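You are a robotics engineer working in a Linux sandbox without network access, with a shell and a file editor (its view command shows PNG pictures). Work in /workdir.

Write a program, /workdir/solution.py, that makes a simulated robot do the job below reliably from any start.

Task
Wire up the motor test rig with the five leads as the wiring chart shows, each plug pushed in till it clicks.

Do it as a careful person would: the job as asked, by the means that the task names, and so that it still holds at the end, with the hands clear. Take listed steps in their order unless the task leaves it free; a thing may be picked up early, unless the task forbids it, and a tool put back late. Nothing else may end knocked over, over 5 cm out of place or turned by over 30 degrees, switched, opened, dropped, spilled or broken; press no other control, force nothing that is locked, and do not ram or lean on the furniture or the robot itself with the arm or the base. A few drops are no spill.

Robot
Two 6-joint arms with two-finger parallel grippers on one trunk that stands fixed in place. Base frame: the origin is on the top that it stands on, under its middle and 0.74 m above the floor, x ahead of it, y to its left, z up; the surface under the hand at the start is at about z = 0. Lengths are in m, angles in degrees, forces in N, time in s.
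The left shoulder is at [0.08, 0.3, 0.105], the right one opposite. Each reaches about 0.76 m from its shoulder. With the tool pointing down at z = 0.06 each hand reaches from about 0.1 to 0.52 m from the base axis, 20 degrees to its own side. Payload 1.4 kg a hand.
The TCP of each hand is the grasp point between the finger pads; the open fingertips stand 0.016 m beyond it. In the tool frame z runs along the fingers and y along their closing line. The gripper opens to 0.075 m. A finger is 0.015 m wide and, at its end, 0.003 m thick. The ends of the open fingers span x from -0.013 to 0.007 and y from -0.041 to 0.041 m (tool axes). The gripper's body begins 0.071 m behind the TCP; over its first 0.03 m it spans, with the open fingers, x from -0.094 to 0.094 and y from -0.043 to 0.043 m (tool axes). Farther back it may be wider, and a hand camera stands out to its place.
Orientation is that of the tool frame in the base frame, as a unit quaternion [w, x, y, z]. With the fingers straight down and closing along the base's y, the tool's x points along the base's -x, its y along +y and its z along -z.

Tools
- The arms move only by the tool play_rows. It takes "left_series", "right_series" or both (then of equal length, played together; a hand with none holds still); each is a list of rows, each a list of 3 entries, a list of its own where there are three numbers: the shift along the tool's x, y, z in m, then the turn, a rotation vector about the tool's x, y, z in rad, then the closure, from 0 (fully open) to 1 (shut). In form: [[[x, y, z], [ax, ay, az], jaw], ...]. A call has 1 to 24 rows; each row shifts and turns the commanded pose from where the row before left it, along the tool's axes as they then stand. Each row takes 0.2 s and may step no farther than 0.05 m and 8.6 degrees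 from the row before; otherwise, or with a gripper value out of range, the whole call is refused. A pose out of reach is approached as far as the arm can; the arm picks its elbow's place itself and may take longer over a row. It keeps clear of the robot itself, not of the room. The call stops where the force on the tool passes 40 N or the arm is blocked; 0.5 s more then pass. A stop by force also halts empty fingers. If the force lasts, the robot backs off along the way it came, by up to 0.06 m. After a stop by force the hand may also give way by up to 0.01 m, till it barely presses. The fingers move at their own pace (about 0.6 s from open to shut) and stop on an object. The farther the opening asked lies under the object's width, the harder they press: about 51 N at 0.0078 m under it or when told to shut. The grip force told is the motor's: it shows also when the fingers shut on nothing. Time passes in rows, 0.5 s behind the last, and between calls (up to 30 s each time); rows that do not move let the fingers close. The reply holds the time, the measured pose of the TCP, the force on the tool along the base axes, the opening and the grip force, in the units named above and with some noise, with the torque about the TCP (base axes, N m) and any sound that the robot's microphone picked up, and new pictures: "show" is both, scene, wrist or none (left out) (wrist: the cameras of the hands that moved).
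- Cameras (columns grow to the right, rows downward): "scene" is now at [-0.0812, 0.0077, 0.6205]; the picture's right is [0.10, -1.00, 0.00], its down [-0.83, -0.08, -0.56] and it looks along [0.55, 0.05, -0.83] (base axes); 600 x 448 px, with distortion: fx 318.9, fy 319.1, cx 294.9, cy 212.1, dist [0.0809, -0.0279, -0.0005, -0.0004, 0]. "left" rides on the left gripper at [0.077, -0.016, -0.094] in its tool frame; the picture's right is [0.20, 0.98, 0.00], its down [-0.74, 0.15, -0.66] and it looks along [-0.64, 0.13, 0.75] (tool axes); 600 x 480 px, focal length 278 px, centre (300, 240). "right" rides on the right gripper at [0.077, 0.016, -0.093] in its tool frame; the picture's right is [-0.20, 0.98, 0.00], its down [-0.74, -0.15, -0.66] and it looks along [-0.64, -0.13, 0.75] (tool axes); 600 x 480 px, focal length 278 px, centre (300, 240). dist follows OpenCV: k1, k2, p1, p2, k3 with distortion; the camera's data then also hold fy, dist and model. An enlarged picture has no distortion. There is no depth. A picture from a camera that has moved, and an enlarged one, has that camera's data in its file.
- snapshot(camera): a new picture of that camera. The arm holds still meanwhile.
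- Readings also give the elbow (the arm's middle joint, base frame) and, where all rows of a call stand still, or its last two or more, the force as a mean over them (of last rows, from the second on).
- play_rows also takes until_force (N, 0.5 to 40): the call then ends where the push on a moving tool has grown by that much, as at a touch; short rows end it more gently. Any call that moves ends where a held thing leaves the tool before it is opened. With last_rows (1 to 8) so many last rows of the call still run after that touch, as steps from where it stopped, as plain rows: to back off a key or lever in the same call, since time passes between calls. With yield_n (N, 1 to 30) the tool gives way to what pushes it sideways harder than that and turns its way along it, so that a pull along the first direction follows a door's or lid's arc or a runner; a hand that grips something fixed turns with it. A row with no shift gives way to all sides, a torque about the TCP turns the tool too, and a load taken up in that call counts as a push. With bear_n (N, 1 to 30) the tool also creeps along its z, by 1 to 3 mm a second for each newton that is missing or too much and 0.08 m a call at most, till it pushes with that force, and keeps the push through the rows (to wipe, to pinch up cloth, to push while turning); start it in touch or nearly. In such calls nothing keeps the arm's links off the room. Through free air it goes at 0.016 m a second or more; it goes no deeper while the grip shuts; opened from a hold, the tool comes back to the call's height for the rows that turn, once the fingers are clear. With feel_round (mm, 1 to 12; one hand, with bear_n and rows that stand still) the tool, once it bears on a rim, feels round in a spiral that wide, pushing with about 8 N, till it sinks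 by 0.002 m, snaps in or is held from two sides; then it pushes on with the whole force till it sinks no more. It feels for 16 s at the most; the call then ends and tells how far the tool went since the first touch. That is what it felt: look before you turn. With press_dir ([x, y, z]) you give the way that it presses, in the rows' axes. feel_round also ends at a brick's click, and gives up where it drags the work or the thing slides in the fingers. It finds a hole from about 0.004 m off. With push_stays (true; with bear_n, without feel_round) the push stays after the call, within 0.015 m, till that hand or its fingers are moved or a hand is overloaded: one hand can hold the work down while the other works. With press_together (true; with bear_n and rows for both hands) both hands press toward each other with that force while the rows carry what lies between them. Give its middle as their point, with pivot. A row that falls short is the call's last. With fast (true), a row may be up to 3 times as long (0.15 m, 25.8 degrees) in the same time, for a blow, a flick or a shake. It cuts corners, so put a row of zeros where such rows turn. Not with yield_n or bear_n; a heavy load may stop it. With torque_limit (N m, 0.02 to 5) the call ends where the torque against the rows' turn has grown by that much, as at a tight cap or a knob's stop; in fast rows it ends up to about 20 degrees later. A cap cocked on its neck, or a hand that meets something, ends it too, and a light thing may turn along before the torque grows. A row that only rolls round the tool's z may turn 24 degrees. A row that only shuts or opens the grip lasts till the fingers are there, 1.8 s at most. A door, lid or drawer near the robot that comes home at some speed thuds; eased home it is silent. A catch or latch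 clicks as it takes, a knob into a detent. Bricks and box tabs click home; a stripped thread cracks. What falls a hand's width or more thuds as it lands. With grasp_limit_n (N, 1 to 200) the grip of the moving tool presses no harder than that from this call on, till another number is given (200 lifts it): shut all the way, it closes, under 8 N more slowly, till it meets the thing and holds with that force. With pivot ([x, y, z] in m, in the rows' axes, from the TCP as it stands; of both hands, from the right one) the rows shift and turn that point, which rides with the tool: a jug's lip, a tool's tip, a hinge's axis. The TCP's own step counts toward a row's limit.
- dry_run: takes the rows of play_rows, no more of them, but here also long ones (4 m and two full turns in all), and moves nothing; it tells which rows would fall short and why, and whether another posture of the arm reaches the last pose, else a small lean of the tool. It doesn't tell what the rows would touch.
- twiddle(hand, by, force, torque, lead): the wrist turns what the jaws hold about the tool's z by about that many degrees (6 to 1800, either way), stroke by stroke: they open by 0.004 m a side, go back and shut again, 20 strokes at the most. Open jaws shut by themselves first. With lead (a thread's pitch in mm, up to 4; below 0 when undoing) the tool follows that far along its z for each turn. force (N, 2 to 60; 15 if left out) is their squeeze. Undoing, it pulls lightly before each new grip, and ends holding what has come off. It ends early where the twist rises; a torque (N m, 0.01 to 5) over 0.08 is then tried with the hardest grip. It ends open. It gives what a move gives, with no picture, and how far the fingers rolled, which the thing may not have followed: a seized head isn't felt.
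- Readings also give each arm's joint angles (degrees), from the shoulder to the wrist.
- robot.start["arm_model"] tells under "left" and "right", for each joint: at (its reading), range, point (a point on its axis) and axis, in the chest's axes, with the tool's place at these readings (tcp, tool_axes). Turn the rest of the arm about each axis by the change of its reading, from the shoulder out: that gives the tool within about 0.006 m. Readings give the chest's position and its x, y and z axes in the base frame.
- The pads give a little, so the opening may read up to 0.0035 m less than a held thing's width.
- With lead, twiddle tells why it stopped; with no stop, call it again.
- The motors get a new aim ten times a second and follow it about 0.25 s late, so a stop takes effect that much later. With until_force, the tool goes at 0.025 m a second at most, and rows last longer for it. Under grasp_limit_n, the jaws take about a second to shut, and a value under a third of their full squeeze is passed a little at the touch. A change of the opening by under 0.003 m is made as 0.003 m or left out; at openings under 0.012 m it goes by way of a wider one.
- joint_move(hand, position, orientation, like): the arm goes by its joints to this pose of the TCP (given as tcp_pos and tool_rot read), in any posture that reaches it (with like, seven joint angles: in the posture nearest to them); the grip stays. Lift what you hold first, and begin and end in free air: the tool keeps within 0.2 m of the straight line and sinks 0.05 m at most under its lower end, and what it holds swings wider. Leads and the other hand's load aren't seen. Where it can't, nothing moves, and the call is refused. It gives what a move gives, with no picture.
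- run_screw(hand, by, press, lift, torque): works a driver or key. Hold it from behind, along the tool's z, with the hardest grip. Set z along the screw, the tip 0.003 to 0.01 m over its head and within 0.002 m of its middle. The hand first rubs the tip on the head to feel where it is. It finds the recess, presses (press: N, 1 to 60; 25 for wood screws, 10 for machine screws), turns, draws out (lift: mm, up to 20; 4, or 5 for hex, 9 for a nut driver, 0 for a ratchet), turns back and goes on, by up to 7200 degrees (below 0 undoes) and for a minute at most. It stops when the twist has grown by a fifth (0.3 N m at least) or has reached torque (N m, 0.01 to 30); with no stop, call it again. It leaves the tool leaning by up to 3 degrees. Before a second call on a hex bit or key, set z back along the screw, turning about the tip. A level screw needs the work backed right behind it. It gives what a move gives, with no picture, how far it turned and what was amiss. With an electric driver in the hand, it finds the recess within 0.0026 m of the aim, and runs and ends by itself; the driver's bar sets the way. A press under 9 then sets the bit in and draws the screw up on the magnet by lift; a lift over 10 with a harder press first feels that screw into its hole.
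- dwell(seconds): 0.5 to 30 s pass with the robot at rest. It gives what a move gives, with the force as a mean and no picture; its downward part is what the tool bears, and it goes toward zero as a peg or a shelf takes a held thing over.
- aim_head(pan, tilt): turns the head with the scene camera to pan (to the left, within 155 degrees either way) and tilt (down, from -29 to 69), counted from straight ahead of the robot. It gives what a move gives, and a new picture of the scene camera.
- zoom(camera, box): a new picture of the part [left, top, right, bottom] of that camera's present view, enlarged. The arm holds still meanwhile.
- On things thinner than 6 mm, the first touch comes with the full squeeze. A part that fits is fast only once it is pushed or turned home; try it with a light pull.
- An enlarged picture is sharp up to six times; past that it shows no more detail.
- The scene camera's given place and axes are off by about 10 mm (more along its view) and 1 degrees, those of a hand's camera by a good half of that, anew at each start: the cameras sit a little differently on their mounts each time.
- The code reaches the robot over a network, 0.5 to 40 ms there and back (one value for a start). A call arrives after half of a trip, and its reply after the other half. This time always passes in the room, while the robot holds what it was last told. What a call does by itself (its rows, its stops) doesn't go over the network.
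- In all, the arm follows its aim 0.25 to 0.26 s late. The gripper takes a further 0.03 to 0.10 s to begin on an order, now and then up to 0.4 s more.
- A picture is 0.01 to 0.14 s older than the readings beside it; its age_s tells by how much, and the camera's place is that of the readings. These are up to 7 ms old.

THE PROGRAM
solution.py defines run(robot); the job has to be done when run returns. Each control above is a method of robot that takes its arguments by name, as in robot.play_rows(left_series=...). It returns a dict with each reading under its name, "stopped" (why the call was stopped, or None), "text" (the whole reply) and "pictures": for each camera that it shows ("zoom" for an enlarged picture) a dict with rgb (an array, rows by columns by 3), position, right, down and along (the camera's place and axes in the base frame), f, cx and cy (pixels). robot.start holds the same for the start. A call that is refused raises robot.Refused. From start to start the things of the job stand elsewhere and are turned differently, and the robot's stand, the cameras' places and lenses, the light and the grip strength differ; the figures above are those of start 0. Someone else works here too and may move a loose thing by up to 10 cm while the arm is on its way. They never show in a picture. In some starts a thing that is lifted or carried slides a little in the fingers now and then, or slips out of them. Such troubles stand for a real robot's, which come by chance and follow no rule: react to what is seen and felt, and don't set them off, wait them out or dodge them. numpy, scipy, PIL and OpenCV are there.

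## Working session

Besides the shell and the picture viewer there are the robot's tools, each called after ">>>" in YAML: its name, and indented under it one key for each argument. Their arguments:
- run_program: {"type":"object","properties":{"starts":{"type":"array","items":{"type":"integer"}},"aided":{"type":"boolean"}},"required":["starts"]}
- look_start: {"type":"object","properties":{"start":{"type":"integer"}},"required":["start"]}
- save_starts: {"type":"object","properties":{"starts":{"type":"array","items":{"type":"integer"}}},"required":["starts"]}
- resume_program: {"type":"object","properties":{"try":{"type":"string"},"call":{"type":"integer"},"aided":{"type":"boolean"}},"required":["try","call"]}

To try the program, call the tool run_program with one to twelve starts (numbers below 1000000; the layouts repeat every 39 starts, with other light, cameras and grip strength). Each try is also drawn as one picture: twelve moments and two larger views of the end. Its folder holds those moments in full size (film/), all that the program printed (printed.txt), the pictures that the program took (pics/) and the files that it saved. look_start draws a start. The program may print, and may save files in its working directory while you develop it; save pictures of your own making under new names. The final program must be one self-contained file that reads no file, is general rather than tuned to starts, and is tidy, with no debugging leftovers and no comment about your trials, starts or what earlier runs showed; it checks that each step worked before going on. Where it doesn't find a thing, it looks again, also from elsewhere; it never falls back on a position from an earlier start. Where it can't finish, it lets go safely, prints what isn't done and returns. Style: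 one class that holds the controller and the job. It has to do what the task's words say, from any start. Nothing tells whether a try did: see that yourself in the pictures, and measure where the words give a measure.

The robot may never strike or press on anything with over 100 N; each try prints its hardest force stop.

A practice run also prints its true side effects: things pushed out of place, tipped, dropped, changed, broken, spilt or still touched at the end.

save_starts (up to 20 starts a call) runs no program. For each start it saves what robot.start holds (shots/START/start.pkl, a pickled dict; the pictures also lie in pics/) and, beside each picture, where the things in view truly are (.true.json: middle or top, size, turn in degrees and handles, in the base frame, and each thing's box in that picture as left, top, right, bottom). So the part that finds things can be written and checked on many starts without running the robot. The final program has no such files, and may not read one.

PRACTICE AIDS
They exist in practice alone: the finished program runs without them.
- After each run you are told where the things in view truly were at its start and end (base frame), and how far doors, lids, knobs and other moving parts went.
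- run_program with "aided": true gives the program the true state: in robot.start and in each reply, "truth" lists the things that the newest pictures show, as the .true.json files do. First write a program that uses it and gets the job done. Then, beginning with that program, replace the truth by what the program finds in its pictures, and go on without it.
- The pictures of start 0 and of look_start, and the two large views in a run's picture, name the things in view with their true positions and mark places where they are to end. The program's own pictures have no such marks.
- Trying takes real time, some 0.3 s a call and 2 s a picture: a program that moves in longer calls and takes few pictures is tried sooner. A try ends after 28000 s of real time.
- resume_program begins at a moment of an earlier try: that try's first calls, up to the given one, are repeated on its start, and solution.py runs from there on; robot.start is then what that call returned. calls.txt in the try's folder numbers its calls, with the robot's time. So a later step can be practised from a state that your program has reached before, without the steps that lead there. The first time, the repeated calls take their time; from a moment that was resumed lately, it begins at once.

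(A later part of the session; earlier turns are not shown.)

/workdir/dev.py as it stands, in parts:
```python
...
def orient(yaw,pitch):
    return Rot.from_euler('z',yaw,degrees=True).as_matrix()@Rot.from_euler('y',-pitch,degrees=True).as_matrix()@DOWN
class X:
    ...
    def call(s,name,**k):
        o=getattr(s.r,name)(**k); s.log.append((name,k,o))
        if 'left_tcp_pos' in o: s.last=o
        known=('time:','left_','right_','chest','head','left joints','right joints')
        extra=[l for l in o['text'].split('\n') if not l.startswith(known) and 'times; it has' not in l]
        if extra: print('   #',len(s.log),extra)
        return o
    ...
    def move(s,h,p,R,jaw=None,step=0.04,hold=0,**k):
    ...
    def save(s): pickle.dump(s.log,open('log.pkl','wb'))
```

View /workdir/tmp/a.png

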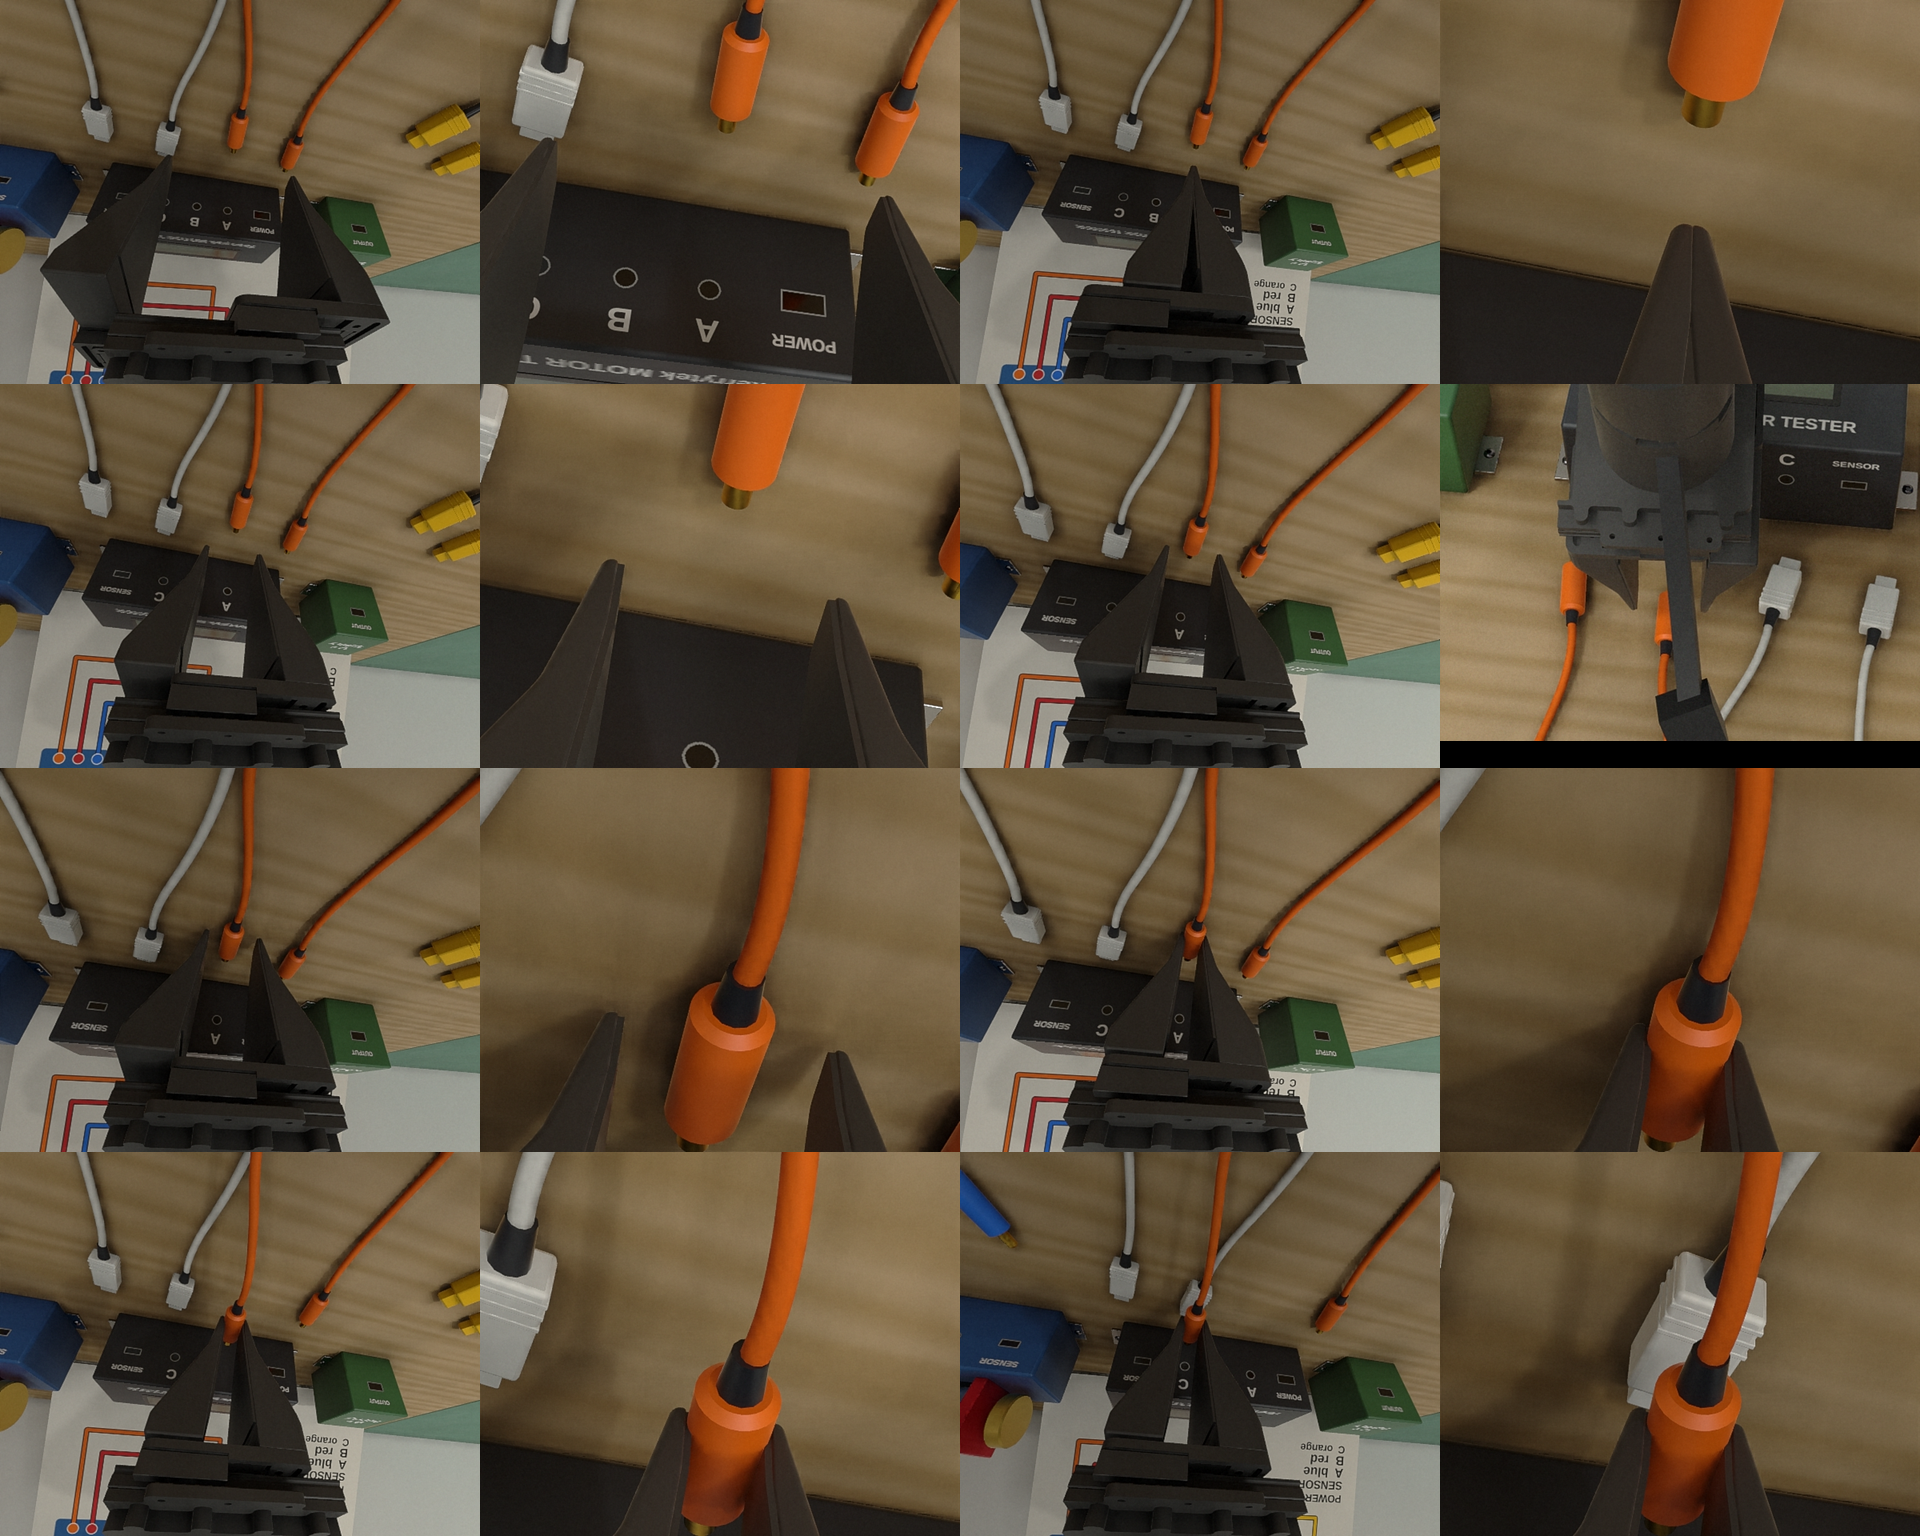

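```bash
cd /workdir; cat > solution.py <<'E'
import sys; sys.path.insert(0,'/workdir')
from dev import *
def proj(c,P):
    d=np.array(P)-c['position']; z=d@c['along']; return np.array([c['cx']+c['f']*(d@c['right'])/z,c['cy']+c['f']*(d@c['down'])/z])
def zoom(x,name,c,P,k):
    H,W=c['rgb'].shape[:2]; u=proj(c,P); w,h=W/k,H/k
    l=min(max(u[0]-w/2,0),W-w); t=min(max(u[1]-h/2,0),H-h)
    return x.call('zoom',camera=name,box=[l,t,l+w,t+h])
def run(robot):
    x=X(robot)
    T=robot.start['truth']
    x.move('left',[0.26,0.48,0.14],orient(30,10))
    x.move('right',[0.26,-0.48,0.16],orient(-30,10))
    o=x.call('aim_head',pan=0,tilt=57); c=o['pictures']['scene']
    zoom(x,'scene',c,[0.3,0,0],1.0)
    for y in (0.22,0,-0.22): zoom(x,'scene',c,[0.31,y,0],3)
    for y in (0.2,0.07,-0.06,-0.19): zoom(x,'scene',c,[0.39,y,0.02],5)
    pl=[t for t in T if 'plug' in t['name']]
    for h,ids in (('left',(1,4)),('right',(7,))):
        for i in ids:
            p=np.array(pl[i]['centre']); 
            o=x.move(h,p+[-0.005,0,0.075],orient(pl[i]['yaw']+90 if abs(pl[i]['yaw']+90)<45 else 0,10),jaw=0.5,hold=3,show='wrist')
            zoom(x,h,o['pictures'][h],p,3)
            o=x.move(h,p+[-0.005,0,0.04],x.cmd[h][1],hold=3,show='wrist')
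            zoom(x,h,o['pictures'][h],p,3)
            x.move(h,p+[-0.005,0,0.09],x.cmd[h][1])
        s=1 if h=='left' else -1
        for y in ((0.05,0.2) if h=='left' else (-0.13,0.0)):
            o=x.move(h,[0.325,y,0.055],orient(0,15),jaw=0,hold=3,show='wrist')
            zoom(x,h,o['pictures'][h],[0.39,y,0.03],2)
        x.move(h,[0.26,0.48*s,0.15],orient(30*s,10))
    x.save()
E
```

```text
(no output)
```

>>> run_program:
  starts: [0,2,11,15,19,23,28,32]
  aided: true

```text
start 0: the program ran to its end; ended at 32 s after 36 calls; force stops 0; side effects: none; picture: runs/006_start0/film.png
truly, at the start (base frame, m): yellow lead middle [0.213, 0.294, 0.003]; yellow plug middle [0.311, 0.276, 0.006], turned -115.0 degrees; yellow plug middle [0.288, 0.229, 0.006], turned -115.0 degrees; orange lead middle [0.239, 0.114, 0.003]; orange plug middle [0.341, 0.141, 0.006], turned -83.0 degrees; orange plug middle [0.328, 0.093, 0.006], turned -87.0 degrees; white lead middle [0.252, 0.032, 0.003]; white plug middle [0.35, 0.04, 0.005], turned -101.0 degrees; white plug middle [0.344, -0.008, 0.005], turned -98.0 degrees; blue lead middle [0.233, -0.132, 0.003]; blue plug middle [0.314, -0.073, 0.006], turned -68.0 degrees; blue plug middle [0.333, -0.121, 0.006], turned -68.0 degrees; red lead middle [0.248, -0.228, 0.003]; red plug middle [0.339, -0.187, 0.006], turned -80.0 degrees; red plug middle [0.347, -0.238, 0.006], turned -80.0 degrees; scrap tray middle [0.357, -0.42, 0.015], turned -90.0 degrees
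truly, at the end (base frame, m): yellow lead middle [0.213, 0.294, 0.003]; yellow plug middle [0.311, 0.276, 0.006], turned -115.0 degrees; yellow plug middle [0.288, 0.229, 0.006], turned -115.0 degrees; orange lead middle [0.239, 0.114, 0.003]; orange plug middle [0.341, 0.141, 0.006], turned -83.0 degrees; orange plug middle [0.328, 0.093, 0.006], turned -87.0 degrees; white lead middle [0.252, 0.032, 0.003]; white plug middle [0.35, 0.04, 0.005], turned -101.0 degrees; white plug middle [0.344, -0.008, 0.005], turned -98.0 degrees; blue lead middle [0.233, -0.132, 0.003]; blue plug middle [0.314, -0.073, 0.006], turned -68.0 degrees; blue plug middle [0.333, -0.121, 0.006], turned -68.0 degrees; red lead middle [0.248, -0.228, 0.003]; red plug middle [0.339, -0.187, 0.006], turned -80.0 degrees; red plug middle [0.347, -0.238, 0.006], turned -80.0 degrees; wheel nut middle [0.347, -0.6, 0.094], turned -90.0 degrees
1 left cmd [260. 480. 140.] err [-0.7  1.5 -2. ] [0.03 1.42 1.37] F [1.3, 1.9, 0.5] w 0.075 0.0 None 1.8
2 right cmd [ 260. -480.  160.] err [-0.5 -1.4 -3.9] [ 0.11  1.51 -1.37] F [0.8, -1.2, 0.3] w 0.075 0.0 None 3.5
12 left cmd [283. 229.  81.] err [-1.2 -0.1  1.2] [-0.51  0.24 -0.44] F [0.8, 0.5, -0.1] w 0.038 0.1 None 7.2
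14 left cmd [283. 229.  46.] err [ 0.1 -1.   1.7] [-0.57  0.01 -0.33] F [0.6, 0.1, 1.4] w 0.038 0.1 None 8.6
16 left cmd [283. 229.  96.] err [ 5.1 -2.3 -7.6] [-0.81 -0.53 -0.35] F [0.9, -0.2, -0.7] w 0.038 0.1 None 9.6
17 left cmd [345.  40.  80.] err [-2.8  0.9 -0.3] [-0.48  0.13 -0.57] F [-1.3, 2.0, -1.0] w 0.038 0.1 None 11.7
19 left cmd [345.  40.  45.] err [-1.5 -1.   5.9] [-0.5   0.01 -0.45] F [0.4, 0.2, 0.4] w 0.038 0.1 None 13.0
21 left cmd [345.  40.  95.] err [ 2.4 -4.  -6. ] [-0.63 -0.2  -0.46] F [-0.3, -0.2, -0.6] w 0.038 0.1 None 14.0
22 left cmd [325.  50.  55.] err [-1.2  1.5 -4.4] [ 0.53  1.33 -0.51] F [1.3, -0.3, -0.1] w 0.075 0.1 None 15.5
24 left cmd [325. 200.  55.] err [ 0.5  1.6 -0.5] [0.75 0.52 0.45] F [1.9, -0.6, 0.8] w 0.075 0.0 None 17.4
26 left cmd [260. 480. 150.] err [ 1.3  1.2 -2.9] [ 1.3  -0.61  1.19] F [-1.5, -0.2, -0.8] w 0.075 0.1 None 19.6
27 right cmd [ 328. -121.   81.] err [-5.7 -3.5 -1.8] [0.08 0.9  0.25] F [-1.5, -1.3, -0.9] w 0.038 0.1 None 22.7
29 right cmd [ 328. -121.   46.] err [-0.7  0.8  5.5] [ 0.62 -0.06  0.28] F [0.0, -0.1, 0.6] w 0.038 0.0 None 24.0
31 right cmd [ 328. -121.   96.] err [ 2.4  1.7 -8.1] [0.6  0.07 0.15] F [0.3, 0.9, -0.4] w 0.038 0.1 None 25.0
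32 right cmd [ 325. -130.   55.] err [-2.   0.9 -3.6] [-0.09  1.11  0.68] F [1.6, 1.0, 0.1] w 0.075 0.0 None 26.7
34 right cmd [325.   0.  55.] err [-2.7 -0.4  2.8] [0.74 0.05 0.56] F [-2.0, -1.7, -0.8] w 0.075 0.0 None 28.6
36 right cmd [ 260. -480.  150.] err [ 2.5 -3.4  0.6] [-1.2  -0.28 -1.3 ] F [-1.6, 0.6, -0.9] w 0.075 0.0 None 31.8

start 2: the program ran to its end; ended at 33 s after 36 calls; force stops 0; side effects: none; picture: runs/006_start2/film.png
truly, at the start (base frame, m): yellow lead middle [0.209, 0.3, 0.003]; yellow plug middle [0.306, 0.277, 0.006], turned -118.0 degrees; yellow plug middle [0.282, 0.231, 0.006], turned -118.0 degrees; orange lead middle [0.252, 0.192, 0.003]; orange plug middle [0.348, 0.167, 0.006], turned -119.0 degrees; orange plug middle [0.322, 0.122, 0.006], turned -119.0 degrees; white lead middle [0.193, 0.05, 0.003]; white plug middle [0.293, 0.055, 0.005], turned -102.0 degrees; white plug middle [0.282, 0.005, 0.005], turned -102.0 degrees; blue lead middle [0.254, -0.034, 0.003]; blue plug middle [0.353, -0.056, 0.006], turned -119.0 degrees; blue plug middle [0.328, -0.101, 0.006], turned -119.0 degrees; red lead middle [0.386, -0.227, 0.003]; red plug middle [0.49, -0.241, 0.006], turned -123.0 degrees; red plug middle [0.461, -0.284, 0.006], turned -123.0 degrees; scrap tray middle [0.357, -0.42, 0.015], turned -90.0 degrees
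truly, at the end (base frame, m): yellow lead middle [0.209, 0.3, 0.003]; yellow plug middle [0.306, 0.277, 0.006], turned -118.0 degrees; yellow plug middle [0.282, 0.231, 0.006], turned -118.0 degrees; orange lead middle [0.252, 0.192, 0.003]; orange plug middle [0.348, 0.167, 0.006], turned -119.0 degrees; orange plug middle [0.322, 0.122, 0.006], turned -119.0 degrees; white lead middle [0.193, 0.05, 0.003]; white plug middle [0.293, 0.055, 0.005], turned -102.0 degrees; white plug middle [0.282, 0.005, 0.005], turned -102.0 degrees; blue lead middle [0.254, -0.034, 0.003]; blue plug middle [0.353, -0.056, 0.006], turned -119.0 degrees; blue plug middle [0.328, -0.101, 0.006], turned -119.0 degrees; red lead middle [0.386, -0.227, 0.003]; red plug middle [0.49, -0.241, 0.006], turned -123.0 degrees; red plug middle [0.461, -0.284, 0.006], turned -123.0 degrees; wheel nut middle [0.347, -0.6, 0.094], turned -90.0 degrees
1 left cmd [260. 480. 140.] err [-2.8 -0.6  0.3] [0.24 1.26 0.8 ] F [0.8, 1.8, 0.6] w 0.0751 0.1 None 1.8
2 right cmd [ 260. -480.  160.] err [-2.1 -0.7 -2.2] [ 0.15  1.26 -1.24] F [0.5, -1.3, 1.8] w 0.0751 0.0 None 3.5
12 left cmd [277. 231.  81.] err [-2.   1.5  2.1] [-0.18 -0.24  0.12] F [0.4, 0.6, -0.9] w 0.0381 0.0 None 7.6
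14 left cmd [277. 231.  46.] err [-1.   0.7  2.1] [-0.03 -0.17 -0.01] F [-0.2, 0.5, 0.7] w 0.0381 0.1 None 9.0
16 left cmd [277. 231.  96.] err [ 3.4 -0.5 -6.7] [-0.25 -0.58 -0.01] F [-0.2, -0.7, -1.2] w 0.0381 0.0 None 10.0
17 left cmd [288.  55.  80.] err [-3.3  2.1 -0.6] [-0.76  0.04 -0.4 ] F [-1.3, 1.3, -0.9] w 0.0381 0.0 None 12.1
19 left cmd [288.  55.  45.] err [-0.1 -1.2  4.1] [-0.76  0.04 -0.4 ] F [0.3, -0.5, 0.7] w 0.0381 0.0 None 13.5
21 left cmd [288.  55.  95.] err [ 1.6 -2.7 -9.2] [-0.38  0.35 -0.36] F [-0.1, -0.2, -0.3] w 0.0381 0.1 None 14.4
22 left cmd [325.  50.  55.] err [-2.3 -2.2  5.3] [-0.56  0.07 -1.  ] F [-0.1, -1.1, -0.8] w 0.0751 0.2 None 16.0
24 left cmd [325. 200.  55.] err [ 1.5  2.3 -0.3] [0.85 0.52 0.57] F [1.6, -0.8, -0.3] w 0.0751 0.0 None 17.9
26 left cmd [260. 480. 150.] err [-0.1  0.3 -1.7] [ 1.61 -0.41  1.11] F [-1.3, -1.5, -2.1] w 0.0751 0.0 None 20.1
27 right cmd [ 323. -101.   81.] err [-6.1 -2.   0.1] [0.4  0.43 0.55] F [-0.8, -0.8, -0.4] w 0.0381 0.1 None 23.3
29 right cmd [ 323. -101.   46.] err [-2.1  1.4  5.6] [0.65 0.01 0.48] F [0.1, 0.1, 1.4] w 0.0381 0.0 None 24.6
31 right cmd [ 323. -101.   96.] err [ 0.6  2.2 -8.9] [0.58 0.14 0.32] F [0.8, -0.4, 0.2] w 0.0381 0.0 None 25.6
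32 right cmd [ 325. -130.   55.] err [-1.6  1.5 -2.8] [-0.55  0.52 -0.19] F [2.6, 1.1, -0.1] w 0.0751 0.0 None 27.5
34 right cmd [325.   0.  55.] err [-1.8 -1.7  1.9] [ 1.06 -0.29  0.72] F [-1.8, -1.7, -1.4] w 0.0751 0.1 None 29.5
36 right cmd [ 260. -480.  150.] err [ 2.4  1.2 -1.3] [-1.12 -0.42 -1.29] F [-1.0, 1.1, -1.2] w 0.0751 0.1 None 32.7

start 11: the program ran to its end; ended at 33 s after 36 calls; force stops 0; side effects: none; picture: runs/006_start11/film.png
truly, at the start (base frame, m): yellow lead middle [0.253, 0.214, 0.003]; yellow plug middle [0.335, 0.27, 0.006], turned -71.0 degrees; yellow plug middle [0.352, 0.221, 0.006], turned -71.0 degrees; orange lead middle [0.212, 0.072, 0.004]; orange plug middle [0.311, 0.057, 0.006], turned -114.0 degrees; orange plug middle [0.288, 0.008, 0.006], turned -115.0 degrees; white lead middle [0.246, -0.007, 0.003]; white plug middle [0.343, 0.019, 0.005], turned -91.0 degrees; white plug middle [0.343, -0.033, 0.005], turned -90.0 degrees; blue lead middle [0.19, -0.093, 0.003]; blue plug middle [0.287, -0.066, 0.006], turned -90.0 degrees; blue plug middle [0.287, -0.118, 0.006], turned -90.0 degrees; red lead middle [0.26, -0.231, 0.003]; red plug middle [0.352, -0.193, 0.006], turned -83.0 degrees; red plug middle [0.359, -0.245, 0.006], turned -83.0 degrees; scrap tray middle [0.357, -0.42, 0.015], turned -90.0 degrees
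truly, at the end (base frame, m): yellow lead middle [0.253, 0.214, 0.003]; yellow plug middle [0.335, 0.27, 0.006], turned -71.0 degrees; yellow plug middle [0.352, 0.221, 0.006], turned -71.0 degrees; orange lead middle [0.212, 0.072, 0.004]; orange plug middle [0.311, 0.057, 0.006], turned -114.0 degrees; orange plug middle [0.288, 0.008, 0.006], turned -115.0 degrees; white lead middle [0.246, -0.007, 0.003]; white plug middle [0.343, 0.019, 0.005], turned -91.0 degrees; white plug middle [0.343, -0.033, 0.005], turned -90.0 degrees; blue lead middle [0.19, -0.093, 0.003]; blue plug middle [0.287, -0.066, 0.006], turned -90.0 degrees; blue plug middle [0.287, -0.118, 0.006], turned -90.0 degrees; red lead middle [0.26, -0.231, 0.003]; red plug middle [0.352, -0.193, 0.006], turned -83.0 degrees; red plug middle [0.359, -0.245, 0.006], turned -83.0 degrees; wheel nut middle [0.347, -0.6, 0.094], turned -90.0 degrees
1 left cmd [260. 480. 140.] err [-0.8  0.3 -0.8] [0.07 1.32 1.26] F [1.0, 1.3, 0.7] w 0.075 0.0 None 1.8
2 right cmd [ 260. -480.  160.] err [-1.8 -0.7 -2.4] [-0.01  1.54 -1.26] F [0.7, -1.6, 0.2] w 0.075 0.0 None 3.5
12 left cmd [347. 221.  81.] err [-5.3 -0.6  0.4] [-0.21  0.67 -0.75] F [-2.2, 0.7, -0.7] w 0.0381 0.1 None 7.6
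14 left cmd [347. 221.  46.] err [ 0.3 -2.   4.2] [-0.41 -0.3  -0.55] F [0.2, 0.9, -0.5] w 0.0381 0.0 None 8.9
16 left cmd [347. 221.  96.] err [ 4.3 -3.1 -6.9] [-0.51 -0.43 -0.56] F [0.8, 0.7, 0.5] w 0.0381 0.1 None 9.9
17 left cmd [338.  19.  80.] err [-2.   0.6  3.1] [-0.78  0.02 -0.56] F [-1.8, 1.9, -0.3] w 0.0381 0.1 None 12.3
19 left cmd [338.  19.  45.] err [-0.2 -1.1  6.9] [-0.78  0.02 -0.56] F [0.4, -0.1, 0.6] w 0.0381 0.0 None 13.7
21 left cmd [338.  19.  95.] err [ 2.4 -3.7 -5.9] [-0.91 -0.2  -0.46] F [0.2, 0.3, -0.2] w 0.0381 0.1 None 14.7
22 left cmd [325.  50.  55.] err [-2.6 -1.3 -6.3] [ 0.66  1.45 -0.61] F [1.5, -1.9, -0.6] w 0.075 0.2 None 16.2
24 left cmd [325. 200.  55.] err [ 0.   0.8 -2.4] [0.82 0.86 0.8 ] F [1.7, -1.5, 0.5] w 0.075 0.0 None 18.2
26 left cmd [260. 480. 150.] err [ 0.3  2.1 -0.4] [ 1.47 -0.8   1.19] F [-1.6, -1.0, 0.0] w 0.075 0.1 None 20.4
27 right cmd [ 282. -118.   81.] err [-7.2 -3.7 -1.1] [-0.17  1.05  0.67] F [-0.9, -0.8, -0.7] w 0.0381 0.1 None 23.5
29 right cmd [ 282. -118.   46.] err [-1.2  0.9  5. ] [0.4  0.24 0.73] F [-0.4, -0.4, 1.1] w 0.0381 0.1 None 24.9
31 right cmd [ 282. -118.   96.] err [ 3.3  3.9 -6.1] [0.64 0.02 0.63] F [1.2, 0.1, -1.0] w 0.0381 0.0 None 25.9
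32 right cmd [ 325. -130.   55.] err [-2.3  4.   6. ] [ 0.73  0.05 -0.25] F [0.0, 1.0, 0.5] w 0.075 0.0 None 27.4
34 right cmd [325.   0.  55.] err [-2.3 -0.1  2.6] [0.72 0.05 0.67] F [-0.6, -2.0, -1.2] w 0.075 0.1 None 29.4
36 right cmd [ 260. -480.  150.] err [ 1.3 -1.5 -0.9] [-1.45 -0.33 -1.32] F [-0.5, 0.7, -1.1] w 0.075 0.1 None 32.6

start 15: the program ran to its end; ended at 34 s after 36 calls; force stops 0; side effects: none; picture: runs/006_start15/film.png
truly, at the start (base frame, m): yellow lead middle [0.244, 0.207, 0.003]; yellow plug middle [0.307, 0.284, 0.006], turned -54.0 degrees; yellow plug middle [0.337, 0.242, 0.006], turned -54.0 degrees; orange lead middle [0.221, 0.112, 0.003]; orange plug middle [0.321, 0.119, 0.006], turned -100.0 degrees; orange plug middle [0.311, 0.068, 0.006], turned -100.0 degrees; white lead middle [0.236, 0.006, 0.004]; white plug middle [0.337, 0.02, 0.005], turned -114.0 degrees; white plug middle [0.315, -0.028, 0.005], turned -114.0 degrees; blue lead middle [0.148, -0.028, 0.004]; blue plug middle [0.245, -0.002, 0.006], turned -90.0 degrees; blue plug middle [0.245, -0.055, 0.006], turned -90.0 degrees; red lead middle [0.177, -0.165, 0.003]; red plug middle [0.261, -0.11, 0.006], turned -72.0 degrees; red plug middle [0.277, -0.16, 0.006], turned -72.0 degrees; scrap tray middle [0.357, -0.42, 0.015], turned -90.0 degrees
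truly, at the end (base frame, m): yellow lead middle [0.244, 0.207, 0.003]; yellow plug middle [0.307, 0.284, 0.006], turned -54.0 degrees; yellow plug middle [0.337, 0.242, 0.006], turned -54.0 degrees; orange lead middle [0.221, 0.112, 0.003]; orange plug middle [0.321, 0.119, 0.006], turned -100.0 degrees; orange plug middle [0.311, 0.068, 0.006], turned -100.0 degrees; white lead middle [0.236, 0.006, 0.004]; white plug middle [0.337, 0.02, 0.005], turned -114.0 degrees; white plug middle [0.315, -0.028, 0.005], turned -114.0 degrees; blue lead middle [0.148, -0.028, 0.004]; blue plug middle [0.245, -0.002, 0.006], turned -90.0 degrees; blue plug middle [0.245, -0.055, 0.006], turned -90.0 degrees; red lead middle [0.177, -0.165, 0.003]; red plug middle [0.261, -0.11, 0.006], turned -72.0 degrees; red plug middle [0.277, -0.16, 0.006], turned -72.0 degrees; wheel nut middle [0.347, -0.6, 0.094], turned -90.0 degrees
1 left cmd [260. 480. 140.] err [-2.9  1.5  0.5] [0.17 1.34 1.38] F [1.9, 1.3, 0.4] w 0.0749 0.0 None 1.8
2 right cmd [ 260. -480.  160.] err [-2.3 -0.8 -2.5] [ 0.37  1.68 -1.1 ] F [0.3, -1.6, 0.6] w 0.0749 0.1 None 3.5
12 left cmd [332. 242.  81.] err [-9.3 -1.5 -1.9] [-0.59  0.9  -0.62] F [-0.4, 0.5, 0.2] w 0.0382 0.0 None 7.4
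14 left cmd [332. 242.  46.] err [-0.4 -3.1  3.8] [-0.83 -0.27 -0.44] F [-0.1, -0.3, 1.2] w 0.0382 0.0 None 8.8
16 left cmd [332. 242.  96.] err [ 2.8 -2.8 -6.5] [-0.88 -0.53 -0.31] F [0.2, 0.3, 0.3] w 0.0382 0.0 None 9.8
17 left cmd [332.  20.  80.] err [-0.1  2.1  2.5] [ 0.06 -0.68  0.51] F [-1.8, 1.3, 0.0] w 0.0382 0.1 None 12.6
19 left cmd [332.  20.  45.] err [1.8 0.3 6.1] [ 0.21 -0.59  0.4 ] F [0.1, -0.6, 0.8] w 0.0382 0.0 None 14.0
21 left cmd [332.  20.  95.] err [ 3.6 -1.5 -6.9] [ 0.24 -0.48  0.29] F [0.3, 1.2, 0.2] w 0.0382 0.0 None 14.9
22 left cmd [325.  50.  55.] err [-3.4 -2.7 -6.3] [ 0.82  1.56 -0.93] F [0.9, -1.5, 0.6] w 0.0749 0.0 None 16.9
24 left cmd [325. 200.  55.] err [ 1.5  2.2 -3.3] [0.96 0.75 0.59] F [1.1, -1.0, 1.2] w 0.0749 0.1 None 18.9
26 left cmd [260. 480. 150.] err [1.6 2.6 1. ] [ 1.7  -0.74  1.1 ] F [-1.1, -0.8, -1.3] w 0.0749 0.1 None 21.1
27 right cmd [240. -55.  81.] err [-4.6 -4.9 -1.8] [-0.17  0.94  0.67] F [-0.6, -1.7, -1.4] w 0.0382 0.0 None 24.4
29 right cmd [240. -55.  46.] err [0.1 0.4 4.6] [0.65 0.13 0.52] F [0.4, 1.0, 0.9] w 0.0382 0.0 None 25.8
31 right cmd [240. -55.  96.] err [ 2.3  3.9 -7.1] [0.66 0.13 0.4 ] F [0.1, -0.1, -0.8] w 0.0382 0.0 None 26.8
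32 right cmd [ 325. -130.   55.] err [0.7 2.6 6.7] [ 0.64 -0.29 -0.49] F [1.3, 0.9, 1.1] w 0.0749 0.2 None 28.7
34 right cmd [325.   0.  55.] err [-3.6 -0.6  4.2] [0.62 0.07 0.54] F [-0.9, -2.1, -1.7] w 0.0749 0.0 None 30.7
36 right cmd [ 260. -480.  150.] err [ 0.4 -1.9  0.2] [-1.45 -0.34 -1.46] F [-1.3, 1.2, -1.1] w 0.0749 0.1 None 33.9

start 19: the program ran to its end; ended at 32 s after 36 calls; force stops 0; side effects: none; picture: runs/006_start19/film.png
truly, at the start (base frame, m): yellow lead middle [0.191, 0.192, 0.003]; yellow plug middle [0.29, 0.18, 0.006], turned -112.0 degrees; yellow plug middle [0.271, 0.131, 0.006], turned -112.0 degrees; orange lead middle [0.244, 0.064, 0.003]; orange plug middle [0.336, 0.102, 0.006], turned -82.0 degrees; orange plug middle [0.343, 0.051, 0.006], turned -83.0 degrees; white lead middle [0.214, 0.012, 0.004]; white plug middle [0.313, 0.011, 0.005], turned -107.0 degrees; white plug middle [0.299, -0.048, 0.005], turned -114.0 degrees; blue lead middle [0.226, -0.091, 0.003]; blue plug middle [0.326, -0.09, 0.006], turned -104.0 degrees; blue plug middle [0.313, -0.14, 0.006], turned -104.0 degrees; red lead middle [0.236, -0.334, 0.003]; red plug middle [0.307, -0.264, 0.006], turned -60.0 degrees; red plug middle [0.333, -0.309, 0.006], turned -60.0 degrees; scrap tray middle [0.357, -0.47, 0.015], turned -90.0 degrees
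truly, at the end (base frame, m): yellow lead middle [0.191, 0.192, 0.003]; yellow plug middle [0.29, 0.18, 0.006], turned -112.0 degrees; yellow plug middle [0.271, 0.131, 0.006], turned -112.0 degrees; orange lead middle [0.244, 0.064, 0.003]; orange plug middle [0.336, 0.102, 0.006], turned -82.0 degrees; orange plug middle [0.343, 0.051, 0.006], turned -83.0 degrees; white lead middle [0.214, 0.012, 0.004]; white plug middle [0.313, 0.011, 0.005], turned -107.0 degrees; white plug middle [0.299, -0.048, 0.005], turned -114.0 degrees; blue lead middle [0.226, -0.091, 0.003]; blue plug middle [0.326, -0.09, 0.006], turned -104.0 degrees; blue plug middle [0.313, -0.14, 0.006], turned -104.0 degrees; red lead middle [0.236, -0.334, 0.003]; red plug middle [0.307, -0.264, 0.006], turned -60.0 degrees; red plug middle [0.333, -0.309, 0.006], turned -60.0 degrees; scrap tray middle [0.357, -0.47, 0.015], turned -90.0 degrees
1 left cmd [260. 480. 140.] err [-1.8  1.7  0.1] [0.21 1.24 1.27] F [1.4, 0.9, 0.5] w 0.075 0.1 None 1.8
2 right cmd [ 260. -480.  160.] err [-2.8 -0.3 -2.1] [-0.1   1.69 -1.14] F [0.5, -1.1, 0.5] w 0.075 0.0 None 3.5
12 left cmd [266. 131.  81.] err [-5.2  2.6 -1. ] [ 0.18  0.96 -0.46] F [-1.1, 1.7, -0.5] w 0.038 0.0 None 7.8
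14 left cmd [266. 131.  46.] err [ 0.2 -1.9  4.4] [-0.71 -0.04 -0.52] F [-0.6, -0.8, 1.5] w 0.038 0.0 None 9.2
16 left cmd [266. 131.  96.] err [ 2.6 -4.  -5.3] [-0.9  -0.35 -0.41] F [0.2, -0.3, 0.5] w 0.038 0.0 None 10.1
17 left cmd [308.  11.  80.] err [-1.8  1.6  0.4] [-0.44  0.09 -0.24] F [-2.2, 1.5, -0.8] w 0.038 0.0 None 12.0
19 left cmd [308.  11.  45.] err [ 0.3 -1.5  6.3] [-0.57 -0.01 -0.25] F [1.0, -0.4, 0.5] w 0.038 0.0 None 13.4
21 left cmd [308.  11.  95.] err [ 2.6 -3.2 -9.3] [-0.33  0.19 -0.01] F [0.1, 0.8, -0.7] w 0.038 0.1 None 14.3
22 left cmd [325.  50.  55.] err [-2.2 -2.6 -5. ] [ 0.56  1.45 -0.74] F [1.6, -1.5, 0.5] w 0.075 0.1 None 16.0
24 left cmd [325. 200.  55.] err [ 1.   1.4 -0.8] [0.51 0.64 0.53] F [1.4, -1.3, -0.3] w 0.075 0.1 None 18.0
26 left cmd [260. 480. 150.] err [ 0.5  2.8 -1.5] [ 1.38 -0.47  1.2 ] F [-1.4, -0.5, -0.8] w 0.075 0.0 None 20.1
27 right cmd [ 308. -140.   81.] err [-7.1 -0.9 -1.2] [0.05 1.21 0.61] F [-1.5, -1.7, -0.6] w 0.038 0.1 None 23.0
29 right cmd [ 308. -140.   46.] err [-1.3  2.6  4.3] [0.62 0.1  0.44] F [0.3, -1.1, 0.8] w 0.038 0.1 None 24.4
31 right cmd [ 308. -140.   96.] err [ 2.9  4.1 -6.1] [ 0.71 -0.14  0.46] F [0.9, -0.5, -0.5] w 0.038 0.0 None 25.3
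32 right cmd [ 325. -130.   55.] err [1.1 1.4 6.1] [ 0.98 -0.06 -0.45] F [0.8, -0.1, 1.0] w 0.075 0.0 None 26.8
34 right cmd [325.   0.  55.] err [-1.5  0.5  1.8] [0.83 0.05 0.69] F [-1.9, -1.6, 0.2] w 0.075 0.0 None 28.8
36 right cmd [ 260. -480.  150.] err [ 0.6 -1.7 -1.7] [-1.31 -0.25 -1.31] F [-1.3, 1.0, -0.6] w 0.075 0.1 None 31.9

start 23: the program ran to its end; ended at 33 s after 36 calls; force stops 0; side effects: none; picture: runs/006_start23/film.png
truly, at the start (base frame, m): yellow lead middle [0.239, 0.126, 0.004]; yellow plug middle [0.325, 0.177, 0.006], turned -73.0 degrees; yellow plug middle [0.335, 0.134, 0.006], turned -72.0 degrees; orange lead middle [0.244, 0.048, 0.005]; orange plug middle [0.333, 0.067, 0.006], turned -97.0 degrees; orange plug middle [0.347, 0.017, 0.006], turned -96.0 degrees; white lead middle [0.241, -0.048, 0.003]; white plug middle [0.342, -0.048, 0.005], turned -106.0 degrees; white plug middle [0.327, -0.099, 0.005], turned -107.0 degrees; blue lead middle [0.21, -0.167, 0.003]; blue plug middle [0.305, -0.2, 0.006], turned -124.0 degrees; blue plug middle [0.275, -0.243, 0.006], turned -124.0 degrees; red lead middle [0.307, -0.409, 0.003]; red plug middle [0.377, -0.338, 0.006], turned -60.0 degrees; red plug middle [0.403, -0.383, 0.006], turned -60.0 degrees; scrap tray middle [0.357, -0.52, 0.015], turned -90.0 degrees
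truly, at the end (base frame, m): yellow lead middle [0.239, 0.126, 0.004]; yellow plug middle [0.325, 0.177, 0.006], turned -73.0 degrees; yellow plug middle [0.335, 0.134, 0.006], turned -72.0 degrees; orange lead middle [0.244, 0.048, 0.005]; orange plug middle [0.333, 0.067, 0.006], turned -97.0 degrees; orange plug middle [0.347, 0.017, 0.006], turned -96.0 degrees; white lead middle [0.241, -0.048, 0.003]; white plug middle [0.342, -0.048, 0.005], turned -106.0 degrees; white plug middle [0.327, -0.099, 0.005], turned -107.0 degrees; blue lead middle [0.21, -0.167, 0.003]; blue plug middle [0.305, -0.2, 0.006], turned -124.0 degrees; blue plug middle [0.275, -0.243, 0.006], turned -124.0 degrees; red lead middle [0.307, -0.409, 0.003]; red plug middle [0.377, -0.338, 0.006], turned -60.0 degrees; red plug middle [0.403, -0.383, 0.006], turned -60.0 degrees; scrap tray middle [0.357, -0.52, 0.015], turned -90.0 degrees
1 left cmd [260. 480. 140.] err [-0.3  1.2 -1.6] [-0.09  1.52  1.  ] F [1.6, 1.3, 1.0] w 0.075 0.0 None 1.8
2 right cmd [ 260. -480.  160.] err [-1.7  0.  -1.9] [ 0.3   1.35 -1.2 ] F [1.3, -0.9, 1.8] w 0.075 0.0 None 3.6
12 left cmd [330. 134.  81.] err [-6.3  0.7 -0.7] [-0.48  0.75 -0.7 ] F [-1.5, 1.9, -0.5] w 0.0381 0.1 None 7.9
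14 left cmd [330. 134.  46.] err [-0.7 -2.4  4.3] [-0.72  0.02 -0.63] F [0.6, 0.7, 1.4] w 0.0381 0.0 None 9.3
16 left cmd [330. 134.  96.] err [ 2.7 -3.8 -7.8] [-0.74  0.13 -0.63] F [0.1, 0.3, -0.5] w 0.0381 0.0 None 10.2
17 left cmd [337. -48.  80.] err [0.5 0.9 3.8] [-0.49 -0.7   0.63] F [-2.5, 2.5, -1.6] w 0.0381 0.1 None 12.4
19 left cmd [337. -48.  45.] err [1.  0.4 8.7] [-0.35 -0.6   0.52] F [-0.1, -0.7, 0.7] w 0.0381 0.1 None 13.7
21 left cmd [337. -48.  95.] err [ 4.8 -3.7  6.6] [-1.92 -1.9   0.5 ] F [-1.4, 2.8, -0.3] w 0.0381 0.1 None 14.7
22 left cmd [325.  50.  55.] err [-4.6 -1.9 -5.3] [ 0.48  1.56 -0.98] F [1.0, -1.5, 0.9] w 0.075 0.0 None 16.4
24 left cmd [325. 200.  55.] err [ 0.2  1.5 -0.5] [0.72 0.75 0.67] F [1.0, -1.0, 0.4] w 0.075 0.0 None 18.3
26 left cmd [260. 480. 150.] err [ 1.7  1.  -2.6] [ 1.54 -0.54  0.99] F [0.0, -0.9, -1.7] w 0.075 0.0 None 20.5
27 right cmd [ 270. -243.   81.] err [-0.3  1.6  4.6] [ 0.82 -0.44  0.7 ] F [0.2, 0.4, 0.8] w 0.0381 0.0 None 23.0
29 right cmd [ 270. -243.   46.] err [-0.1  1.9  3.9] [ 0.68 -0.15  0.57] F [-0.1, 1.1, 1.3] w 0.0381 0.0 None 24.4
31 right cmd [ 270. -243.   96.] err [ 3.1  2.4 -4.9] [ 0.8  -0.55  0.6 ] F [0.4, -0.3, -1.1] w 0.0381 0.1 None 25.3
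32 right cmd [ 325. -130.   55.] err [-6.7 -0.8 -1. ] [ 0.35  1.11 -0.88] F [-1.4, -0.5, 0.0] w 0.075 0.1 None 27.4
34 right cmd [325.   0.  55.] err [-2.2  0.2  3.2] [0.85 0.18 0.57] F [-1.5, -2.5, -0.4] w 0.075 0.1 None 29.4
36 right cmd [ 260. -480.  150.] err [-0.2 -1.1 -2.2] [-1.28 -0.15 -1.46] F [-1.9, 0.9, -1.4] w 0.075 0.0 None 32.5

start 28: the program ran to its end; ended at 33 s after 36 calls; force stops 0; side effects: none; picture: runs/006_start28/film.png
truly, at the start (base frame, m): yellow lead middle [0.189, 0.252, 0.003]; yellow plug middle [0.287, 0.233, 0.006], turned -116.0 degrees; yellow plug middle [0.264, 0.187, 0.006], turned -116.0 degrees; orange lead middle [0.235, 0.117, 0.003]; orange plug middle [0.334, 0.128, 0.006], turned -98.0 degrees; orange plug middle [0.327, 0.077, 0.006], turned -98.0 degrees; white lead middle [0.221, -0.008, 0.026]; white plug middle [0.312, 0.033, 0.008], turned 19.0 degrees; white plug middle [0.311, -0.031, 0.01], turned -13.0 degrees; blue lead middle [0.233, -0.062, 0.003]; blue plug middle [0.334, -0.096, 0.006], turned -119.0 degrees; blue plug middle [0.294, -0.135, 0.006], turned -122.0 degrees; red lead middle [0.169, -0.15, 0.003]; red plug middle [0.265, -0.175, 0.006], turned -120.0 degrees; red plug middle [0.239, -0.22, 0.006], turned -120.0 degrees; scrap tray middle [0.357, -0.42, 0.015], turned -90.0 degrees
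truly, at the end (base frame, m): yellow lead middle [0.189, 0.252, 0.003]; yellow plug middle [0.287, 0.233, 0.006], turned -116.0 degrees; yellow plug middle [0.264, 0.187, 0.006], turned -116.0 degrees; orange lead middle [0.235, 0.117, 0.003]; orange plug middle [0.334, 0.128, 0.006], turned -98.0 degrees; orange plug middle [0.327, 0.077, 0.006], turned -98.0 degrees; white lead middle [0.221, -0.008, 0.026]; white plug middle [0.312, 0.033, 0.008], turned 19.0 degrees; white plug middle [0.311, -0.031, 0.01], turned -13.0 degrees; blue lead middle [0.233, -0.062, 0.003]; blue plug middle [0.334, -0.096, 0.006], turned -119.0 degrees; blue plug middle [0.294, -0.135, 0.006], turned -122.0 degrees; red lead middle [0.169, -0.15, 0.003]; red plug middle [0.265, -0.175, 0.006], turned -120.0 degrees; red plug middle [0.239, -0.22, 0.006], turned -120.0 degrees; wheel nut middle [0.347, -0.6, 0.094], turned -90.0 degrees
1 left cmd [260. 480. 140.] err [-1.8  0.6 -1.2] [-0.04  1.3   1.11] F [1.4, 1.6, 1.1] w 0.075 0.1 None 1.8
2 right cmd [ 260. -480.  160.] err [-1.4 -1.9 -2.8] [ 0.18  1.38 -1.1 ] F [0.6, -1.4, 0.8] w 0.075 0.0 None 3.5
12 left cmd [259. 187.  81.] err [-5.   1.7 -0.8] [ 0.1   1.02 -0.35] F [-2.2, 0.6, 0.3] w 0.038 0.0 None 7.9
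14 left cmd [259. 187.  46.] err [-0.1 -1.2  3.4] [-0.41  0.31 -0.39] F [0.2, -0.5, 0.0] w 0.038 0.0 None 9.3
16 left cmd [259. 187.  96.] err [ 4.7 -3.6 -5.1] [-0.84 -0.53 -0.41] F [0.2, 0.6, -0.8] w 0.038 0.0 None 10.3
17 left cmd [307.  33.  83.] err [-0.9  0.9  2.4] [-1.    0.02 -0.43] F [-1.0, 0.9, 0.0] w 0.038 0.1 None 12.5
19 left cmd [307.  33.  48.] err [-0.8  0.6  6.3] [-0.66  0.36 -0.4 ] F [0.2, 0.8, 0.1] w 0.038 0.1 None 13.9
21 left cmd [307.  33.  98.] err [ 3.  -2.7 -7.8] [-0.66  0.36 -0.4 ] F [-0.9, 0.8, -1.2] w 0.038 0.1 None 14.9
22 left cmd [325.  50.  55.] err [-4.7 -2.2 -4.1] [0.34 1.45 0.04] F [1.2, -2.1, -0.5] w 0.075 0.2 None 16.4
24 left cmd [325. 200.  55.] err [ 0.   0.4 -2.2] [0.74 0.86 0.56] F [1.2, -0.5, 0.3] w 0.075 0.0 None 18.4
26 left cmd [260. 480. 150.] err [ 1.4  2.8 -0.7] [ 1.6  -0.76  0.98] F [-1.3, -0.7, -0.3] w 0.075 0.0 None 20.6
27 right cmd [ 289. -135.   81.] err [-5.6 -1.9 -0.1] [0.16 0.78 0.78] F [-1.6, -1.2, -0.2] w 0.037 0.0 None 23.6
29 right cmd [ 289. -135.   46.] err [-1.3  1.1  5. ] [0.59 0.18 0.7 ] F [0.0, -0.5, 0.4] w 0.037 0.2 None 24.9
31 right cmd [ 289. -135.   96.] err [ 1.4  2.9 -7. ] [0.59 0.18 0.7 ] F [0.4, -0.6, -1.3] w 0.037 0.1 None 25.9
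32 right cmd [ 325. -130.   55.] err [1.2 1.8 6.8] [ 0.32 -0.74 -0.65] F [-0.5, -0.4, 1.1] w 0.075 0.0 None 28.1
34 right cmd [325.   0.  55.] err [-2.4 -0.5  2.7] [0.88 0.07 0.35] F [-1.4, -2.4, -0.6] w 0.075 0.1 None 30.1
36 right cmd [ 260. -480.  150.] err [ 0.9 -1.8 -1. ] [-1.21 -0.28 -1.2 ] F [-0.4, 1.5, -1.3] w 0.075 0.0 None 33.3

start 32: the program ran to its end; ended at 34 s after 36 calls; force stops 0; side effects: none; picture: runs/006_start32/film.png
truly, at the start (base frame, m): yellow lead middle [0.173, 0.285, 0.003]; yellow plug middle [0.26, 0.333, 0.006], turned -76.0 degrees; yellow plug middle [0.273, 0.283, 0.006], turned -76.0 degrees; orange lead middle [0.26, 0.252, 0.003]; orange plug middle [0.355, 0.293, 0.006], turned -107.0 degrees; orange plug middle [0.34, 0.243, 0.006], turned -107.0 degrees; white lead middle [0.211, 0.092, 0.004]; white plug middle [0.298, 0.133, 0.005], turned -71.0 degrees; white plug middle [0.314, 0.083, 0.005], turned -71.0 degrees; blue lead middle [0.156, 0.09, 0.003]; blue plug middle [0.256, 0.095, 0.006], turned -102.0 degrees; blue plug middle [0.245, 0.044, 0.006], turned -102.0 degrees; red lead middle [0.254, -0.187, 0.003]; red plug middle [0.342, -0.14, 0.006], turned -78.0 degrees; red plug middle [0.354, -0.191, 0.006], turned -78.0 degrees; scrap tray middle [0.357, -0.32, 0.015], turned -90.0 degrees
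truly, at the end (base frame, m): yellow lead middle [0.173, 0.285, 0.003]; yellow plug middle [0.26, 0.333, 0.006], turned -76.0 degrees; yellow plug middle [0.273, 0.283, 0.006], turned -76.0 degrees; orange lead middle [0.26, 0.252, 0.003]; orange plug middle [0.355, 0.293, 0.006], turned -107.0 degrees; orange plug middle [0.34, 0.243, 0.006], turned -107.0 degrees; white lead middle [0.211, 0.092, 0.004]; white plug middle [0.298, 0.133, 0.005], turned -71.0 degrees; white plug middle [0.314, 0.083, 0.005], turned -71.0 degrees; blue lead middle [0.156, 0.09, 0.003]; blue plug middle [0.256, 0.095, 0.006], turned -102.0 degrees; blue plug middle [0.245, 0.044, 0.006], turned -102.0 degrees; red lead middle [0.254, -0.187, 0.003]; red plug middle [0.342, -0.14, 0.006], turned -78.0 degrees; red plug middle [0.354, -0.191, 0.006], turned -78.0 degrees; wheel nut middle [0.347, -0.5, 0.094], turned -90.0 degrees
1 left cmd [260. 480. 140.] err [-4.4  3.8 -1.1] [0.1  1.69 1.14] F [2.3, 0.8, 1.5] w 0.0749 0.2 None 1.8
2 right cmd [ 260. -480.  160.] err [ 0.5 -1.1 -2.7] [ 0.07  1.41 -1.11] F [0.2, -1.2, 1.7] w 0.0749 0.1 None 3.5
12 left cmd [268. 283.  81.] err [ 0.4 -0.4  3.6] [-0.28  0.38 -0.76] F [-0.1, 0.0, 0.4] w 0.038 0.2 None 7.4
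14 left cmd [268. 283.  46.] err [-0.6 -0.2  3.9] [-0.34 -0.21 -0.65] F [0.2, -0.5, 0.3] w 0.038 0.1 None 8.8
16 left cmd [268. 283.  96.] err [ 4.7 -0.5 -3.2] [-0.28 -0.66 -0.66] F [1.0, 0.7, -1.2] w 0.038 0.0 None 9.8
17 left cmd [293. 133.  80.] err [-7.1  5.6  0.7] [-0.35  0.88 -0.87] F [-1.1, 1.2, -0.4] w 0.038 0.2 None 11.7
19 left cmd [293. 133.  45.] err [-5.5  3.1  3.3] [-0.63  0.37 -0.68] F [-0.3, 0.8, 0.4] w 0.038 0.1 None 13.1
21 left cmd [293. 133.  95.] err [ 1.5 -1.  -4.7] [-0.86  0.21 -0.48] F [0.3, -0.2, -0.5] w 0.038 0.0 None 14.1
22 left cmd [325.  50.  55.] err [-6.5  4.8  1.6] [-0.22  1.11  0.78] F [-0.3, 1.3, -0.3] w 0.0749 0.0 None 15.8
24 left cmd [325. 200.  55.] err [-3.  -0.8  0.5] [0.71 0.75 0.79] F [0.9, -1.1, 0.3] w 0.0749 0.0 None 17.8
26 left cmd [260. 480. 150.] err [ 1.7  6.2 -0.7] [ 1.39 -0.47  1.09] F [-1.3, -0.8, -0.9] w 0.0749 0.0 None 20.0
27 right cmd [240.  44.  81.] err [ 0.  -1.7  3.3] [0.9  0.22 0.66] F [-1.3, -2.9, -1.3] w 0.038 0.1 None 23.9
29 right cmd [240.  44.  46.] err [1.  1.1 8.7] [0.81 0.34 0.54] F [0.2, 0.2, 0.8] w 0.038 0.1 None 25.3
31 right cmd [240.  44.  96.] err [ 2.2  3.2 -6. ] [0.71 0.35 0.42] F [0.2, 0.7, -1.1] w 0.038 0.0 None 26.3
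32 right cmd [ 325. -130.   55.] err [ 0.7  0.4 -4.6] [-0.82  0.75 -0.8 ] F [1.5, 1.4, 0.3] w 0.0749 0.0 None 28.4
34 right cmd [325.   0.  55.] err [-3.6 -0.   0.8] [0.96 0.18 0.59] F [-1.6, -1.9, -0.1] w 0.0749 0.1 None 30.4
36 right cmd [ 260. -480.  150.] err [-2.9 -2.3 -4.4] [-0.99  0.15 -1.06] F [-1.2, 1.1, -1.0] w 0.0749 0.1 None 33.7
```

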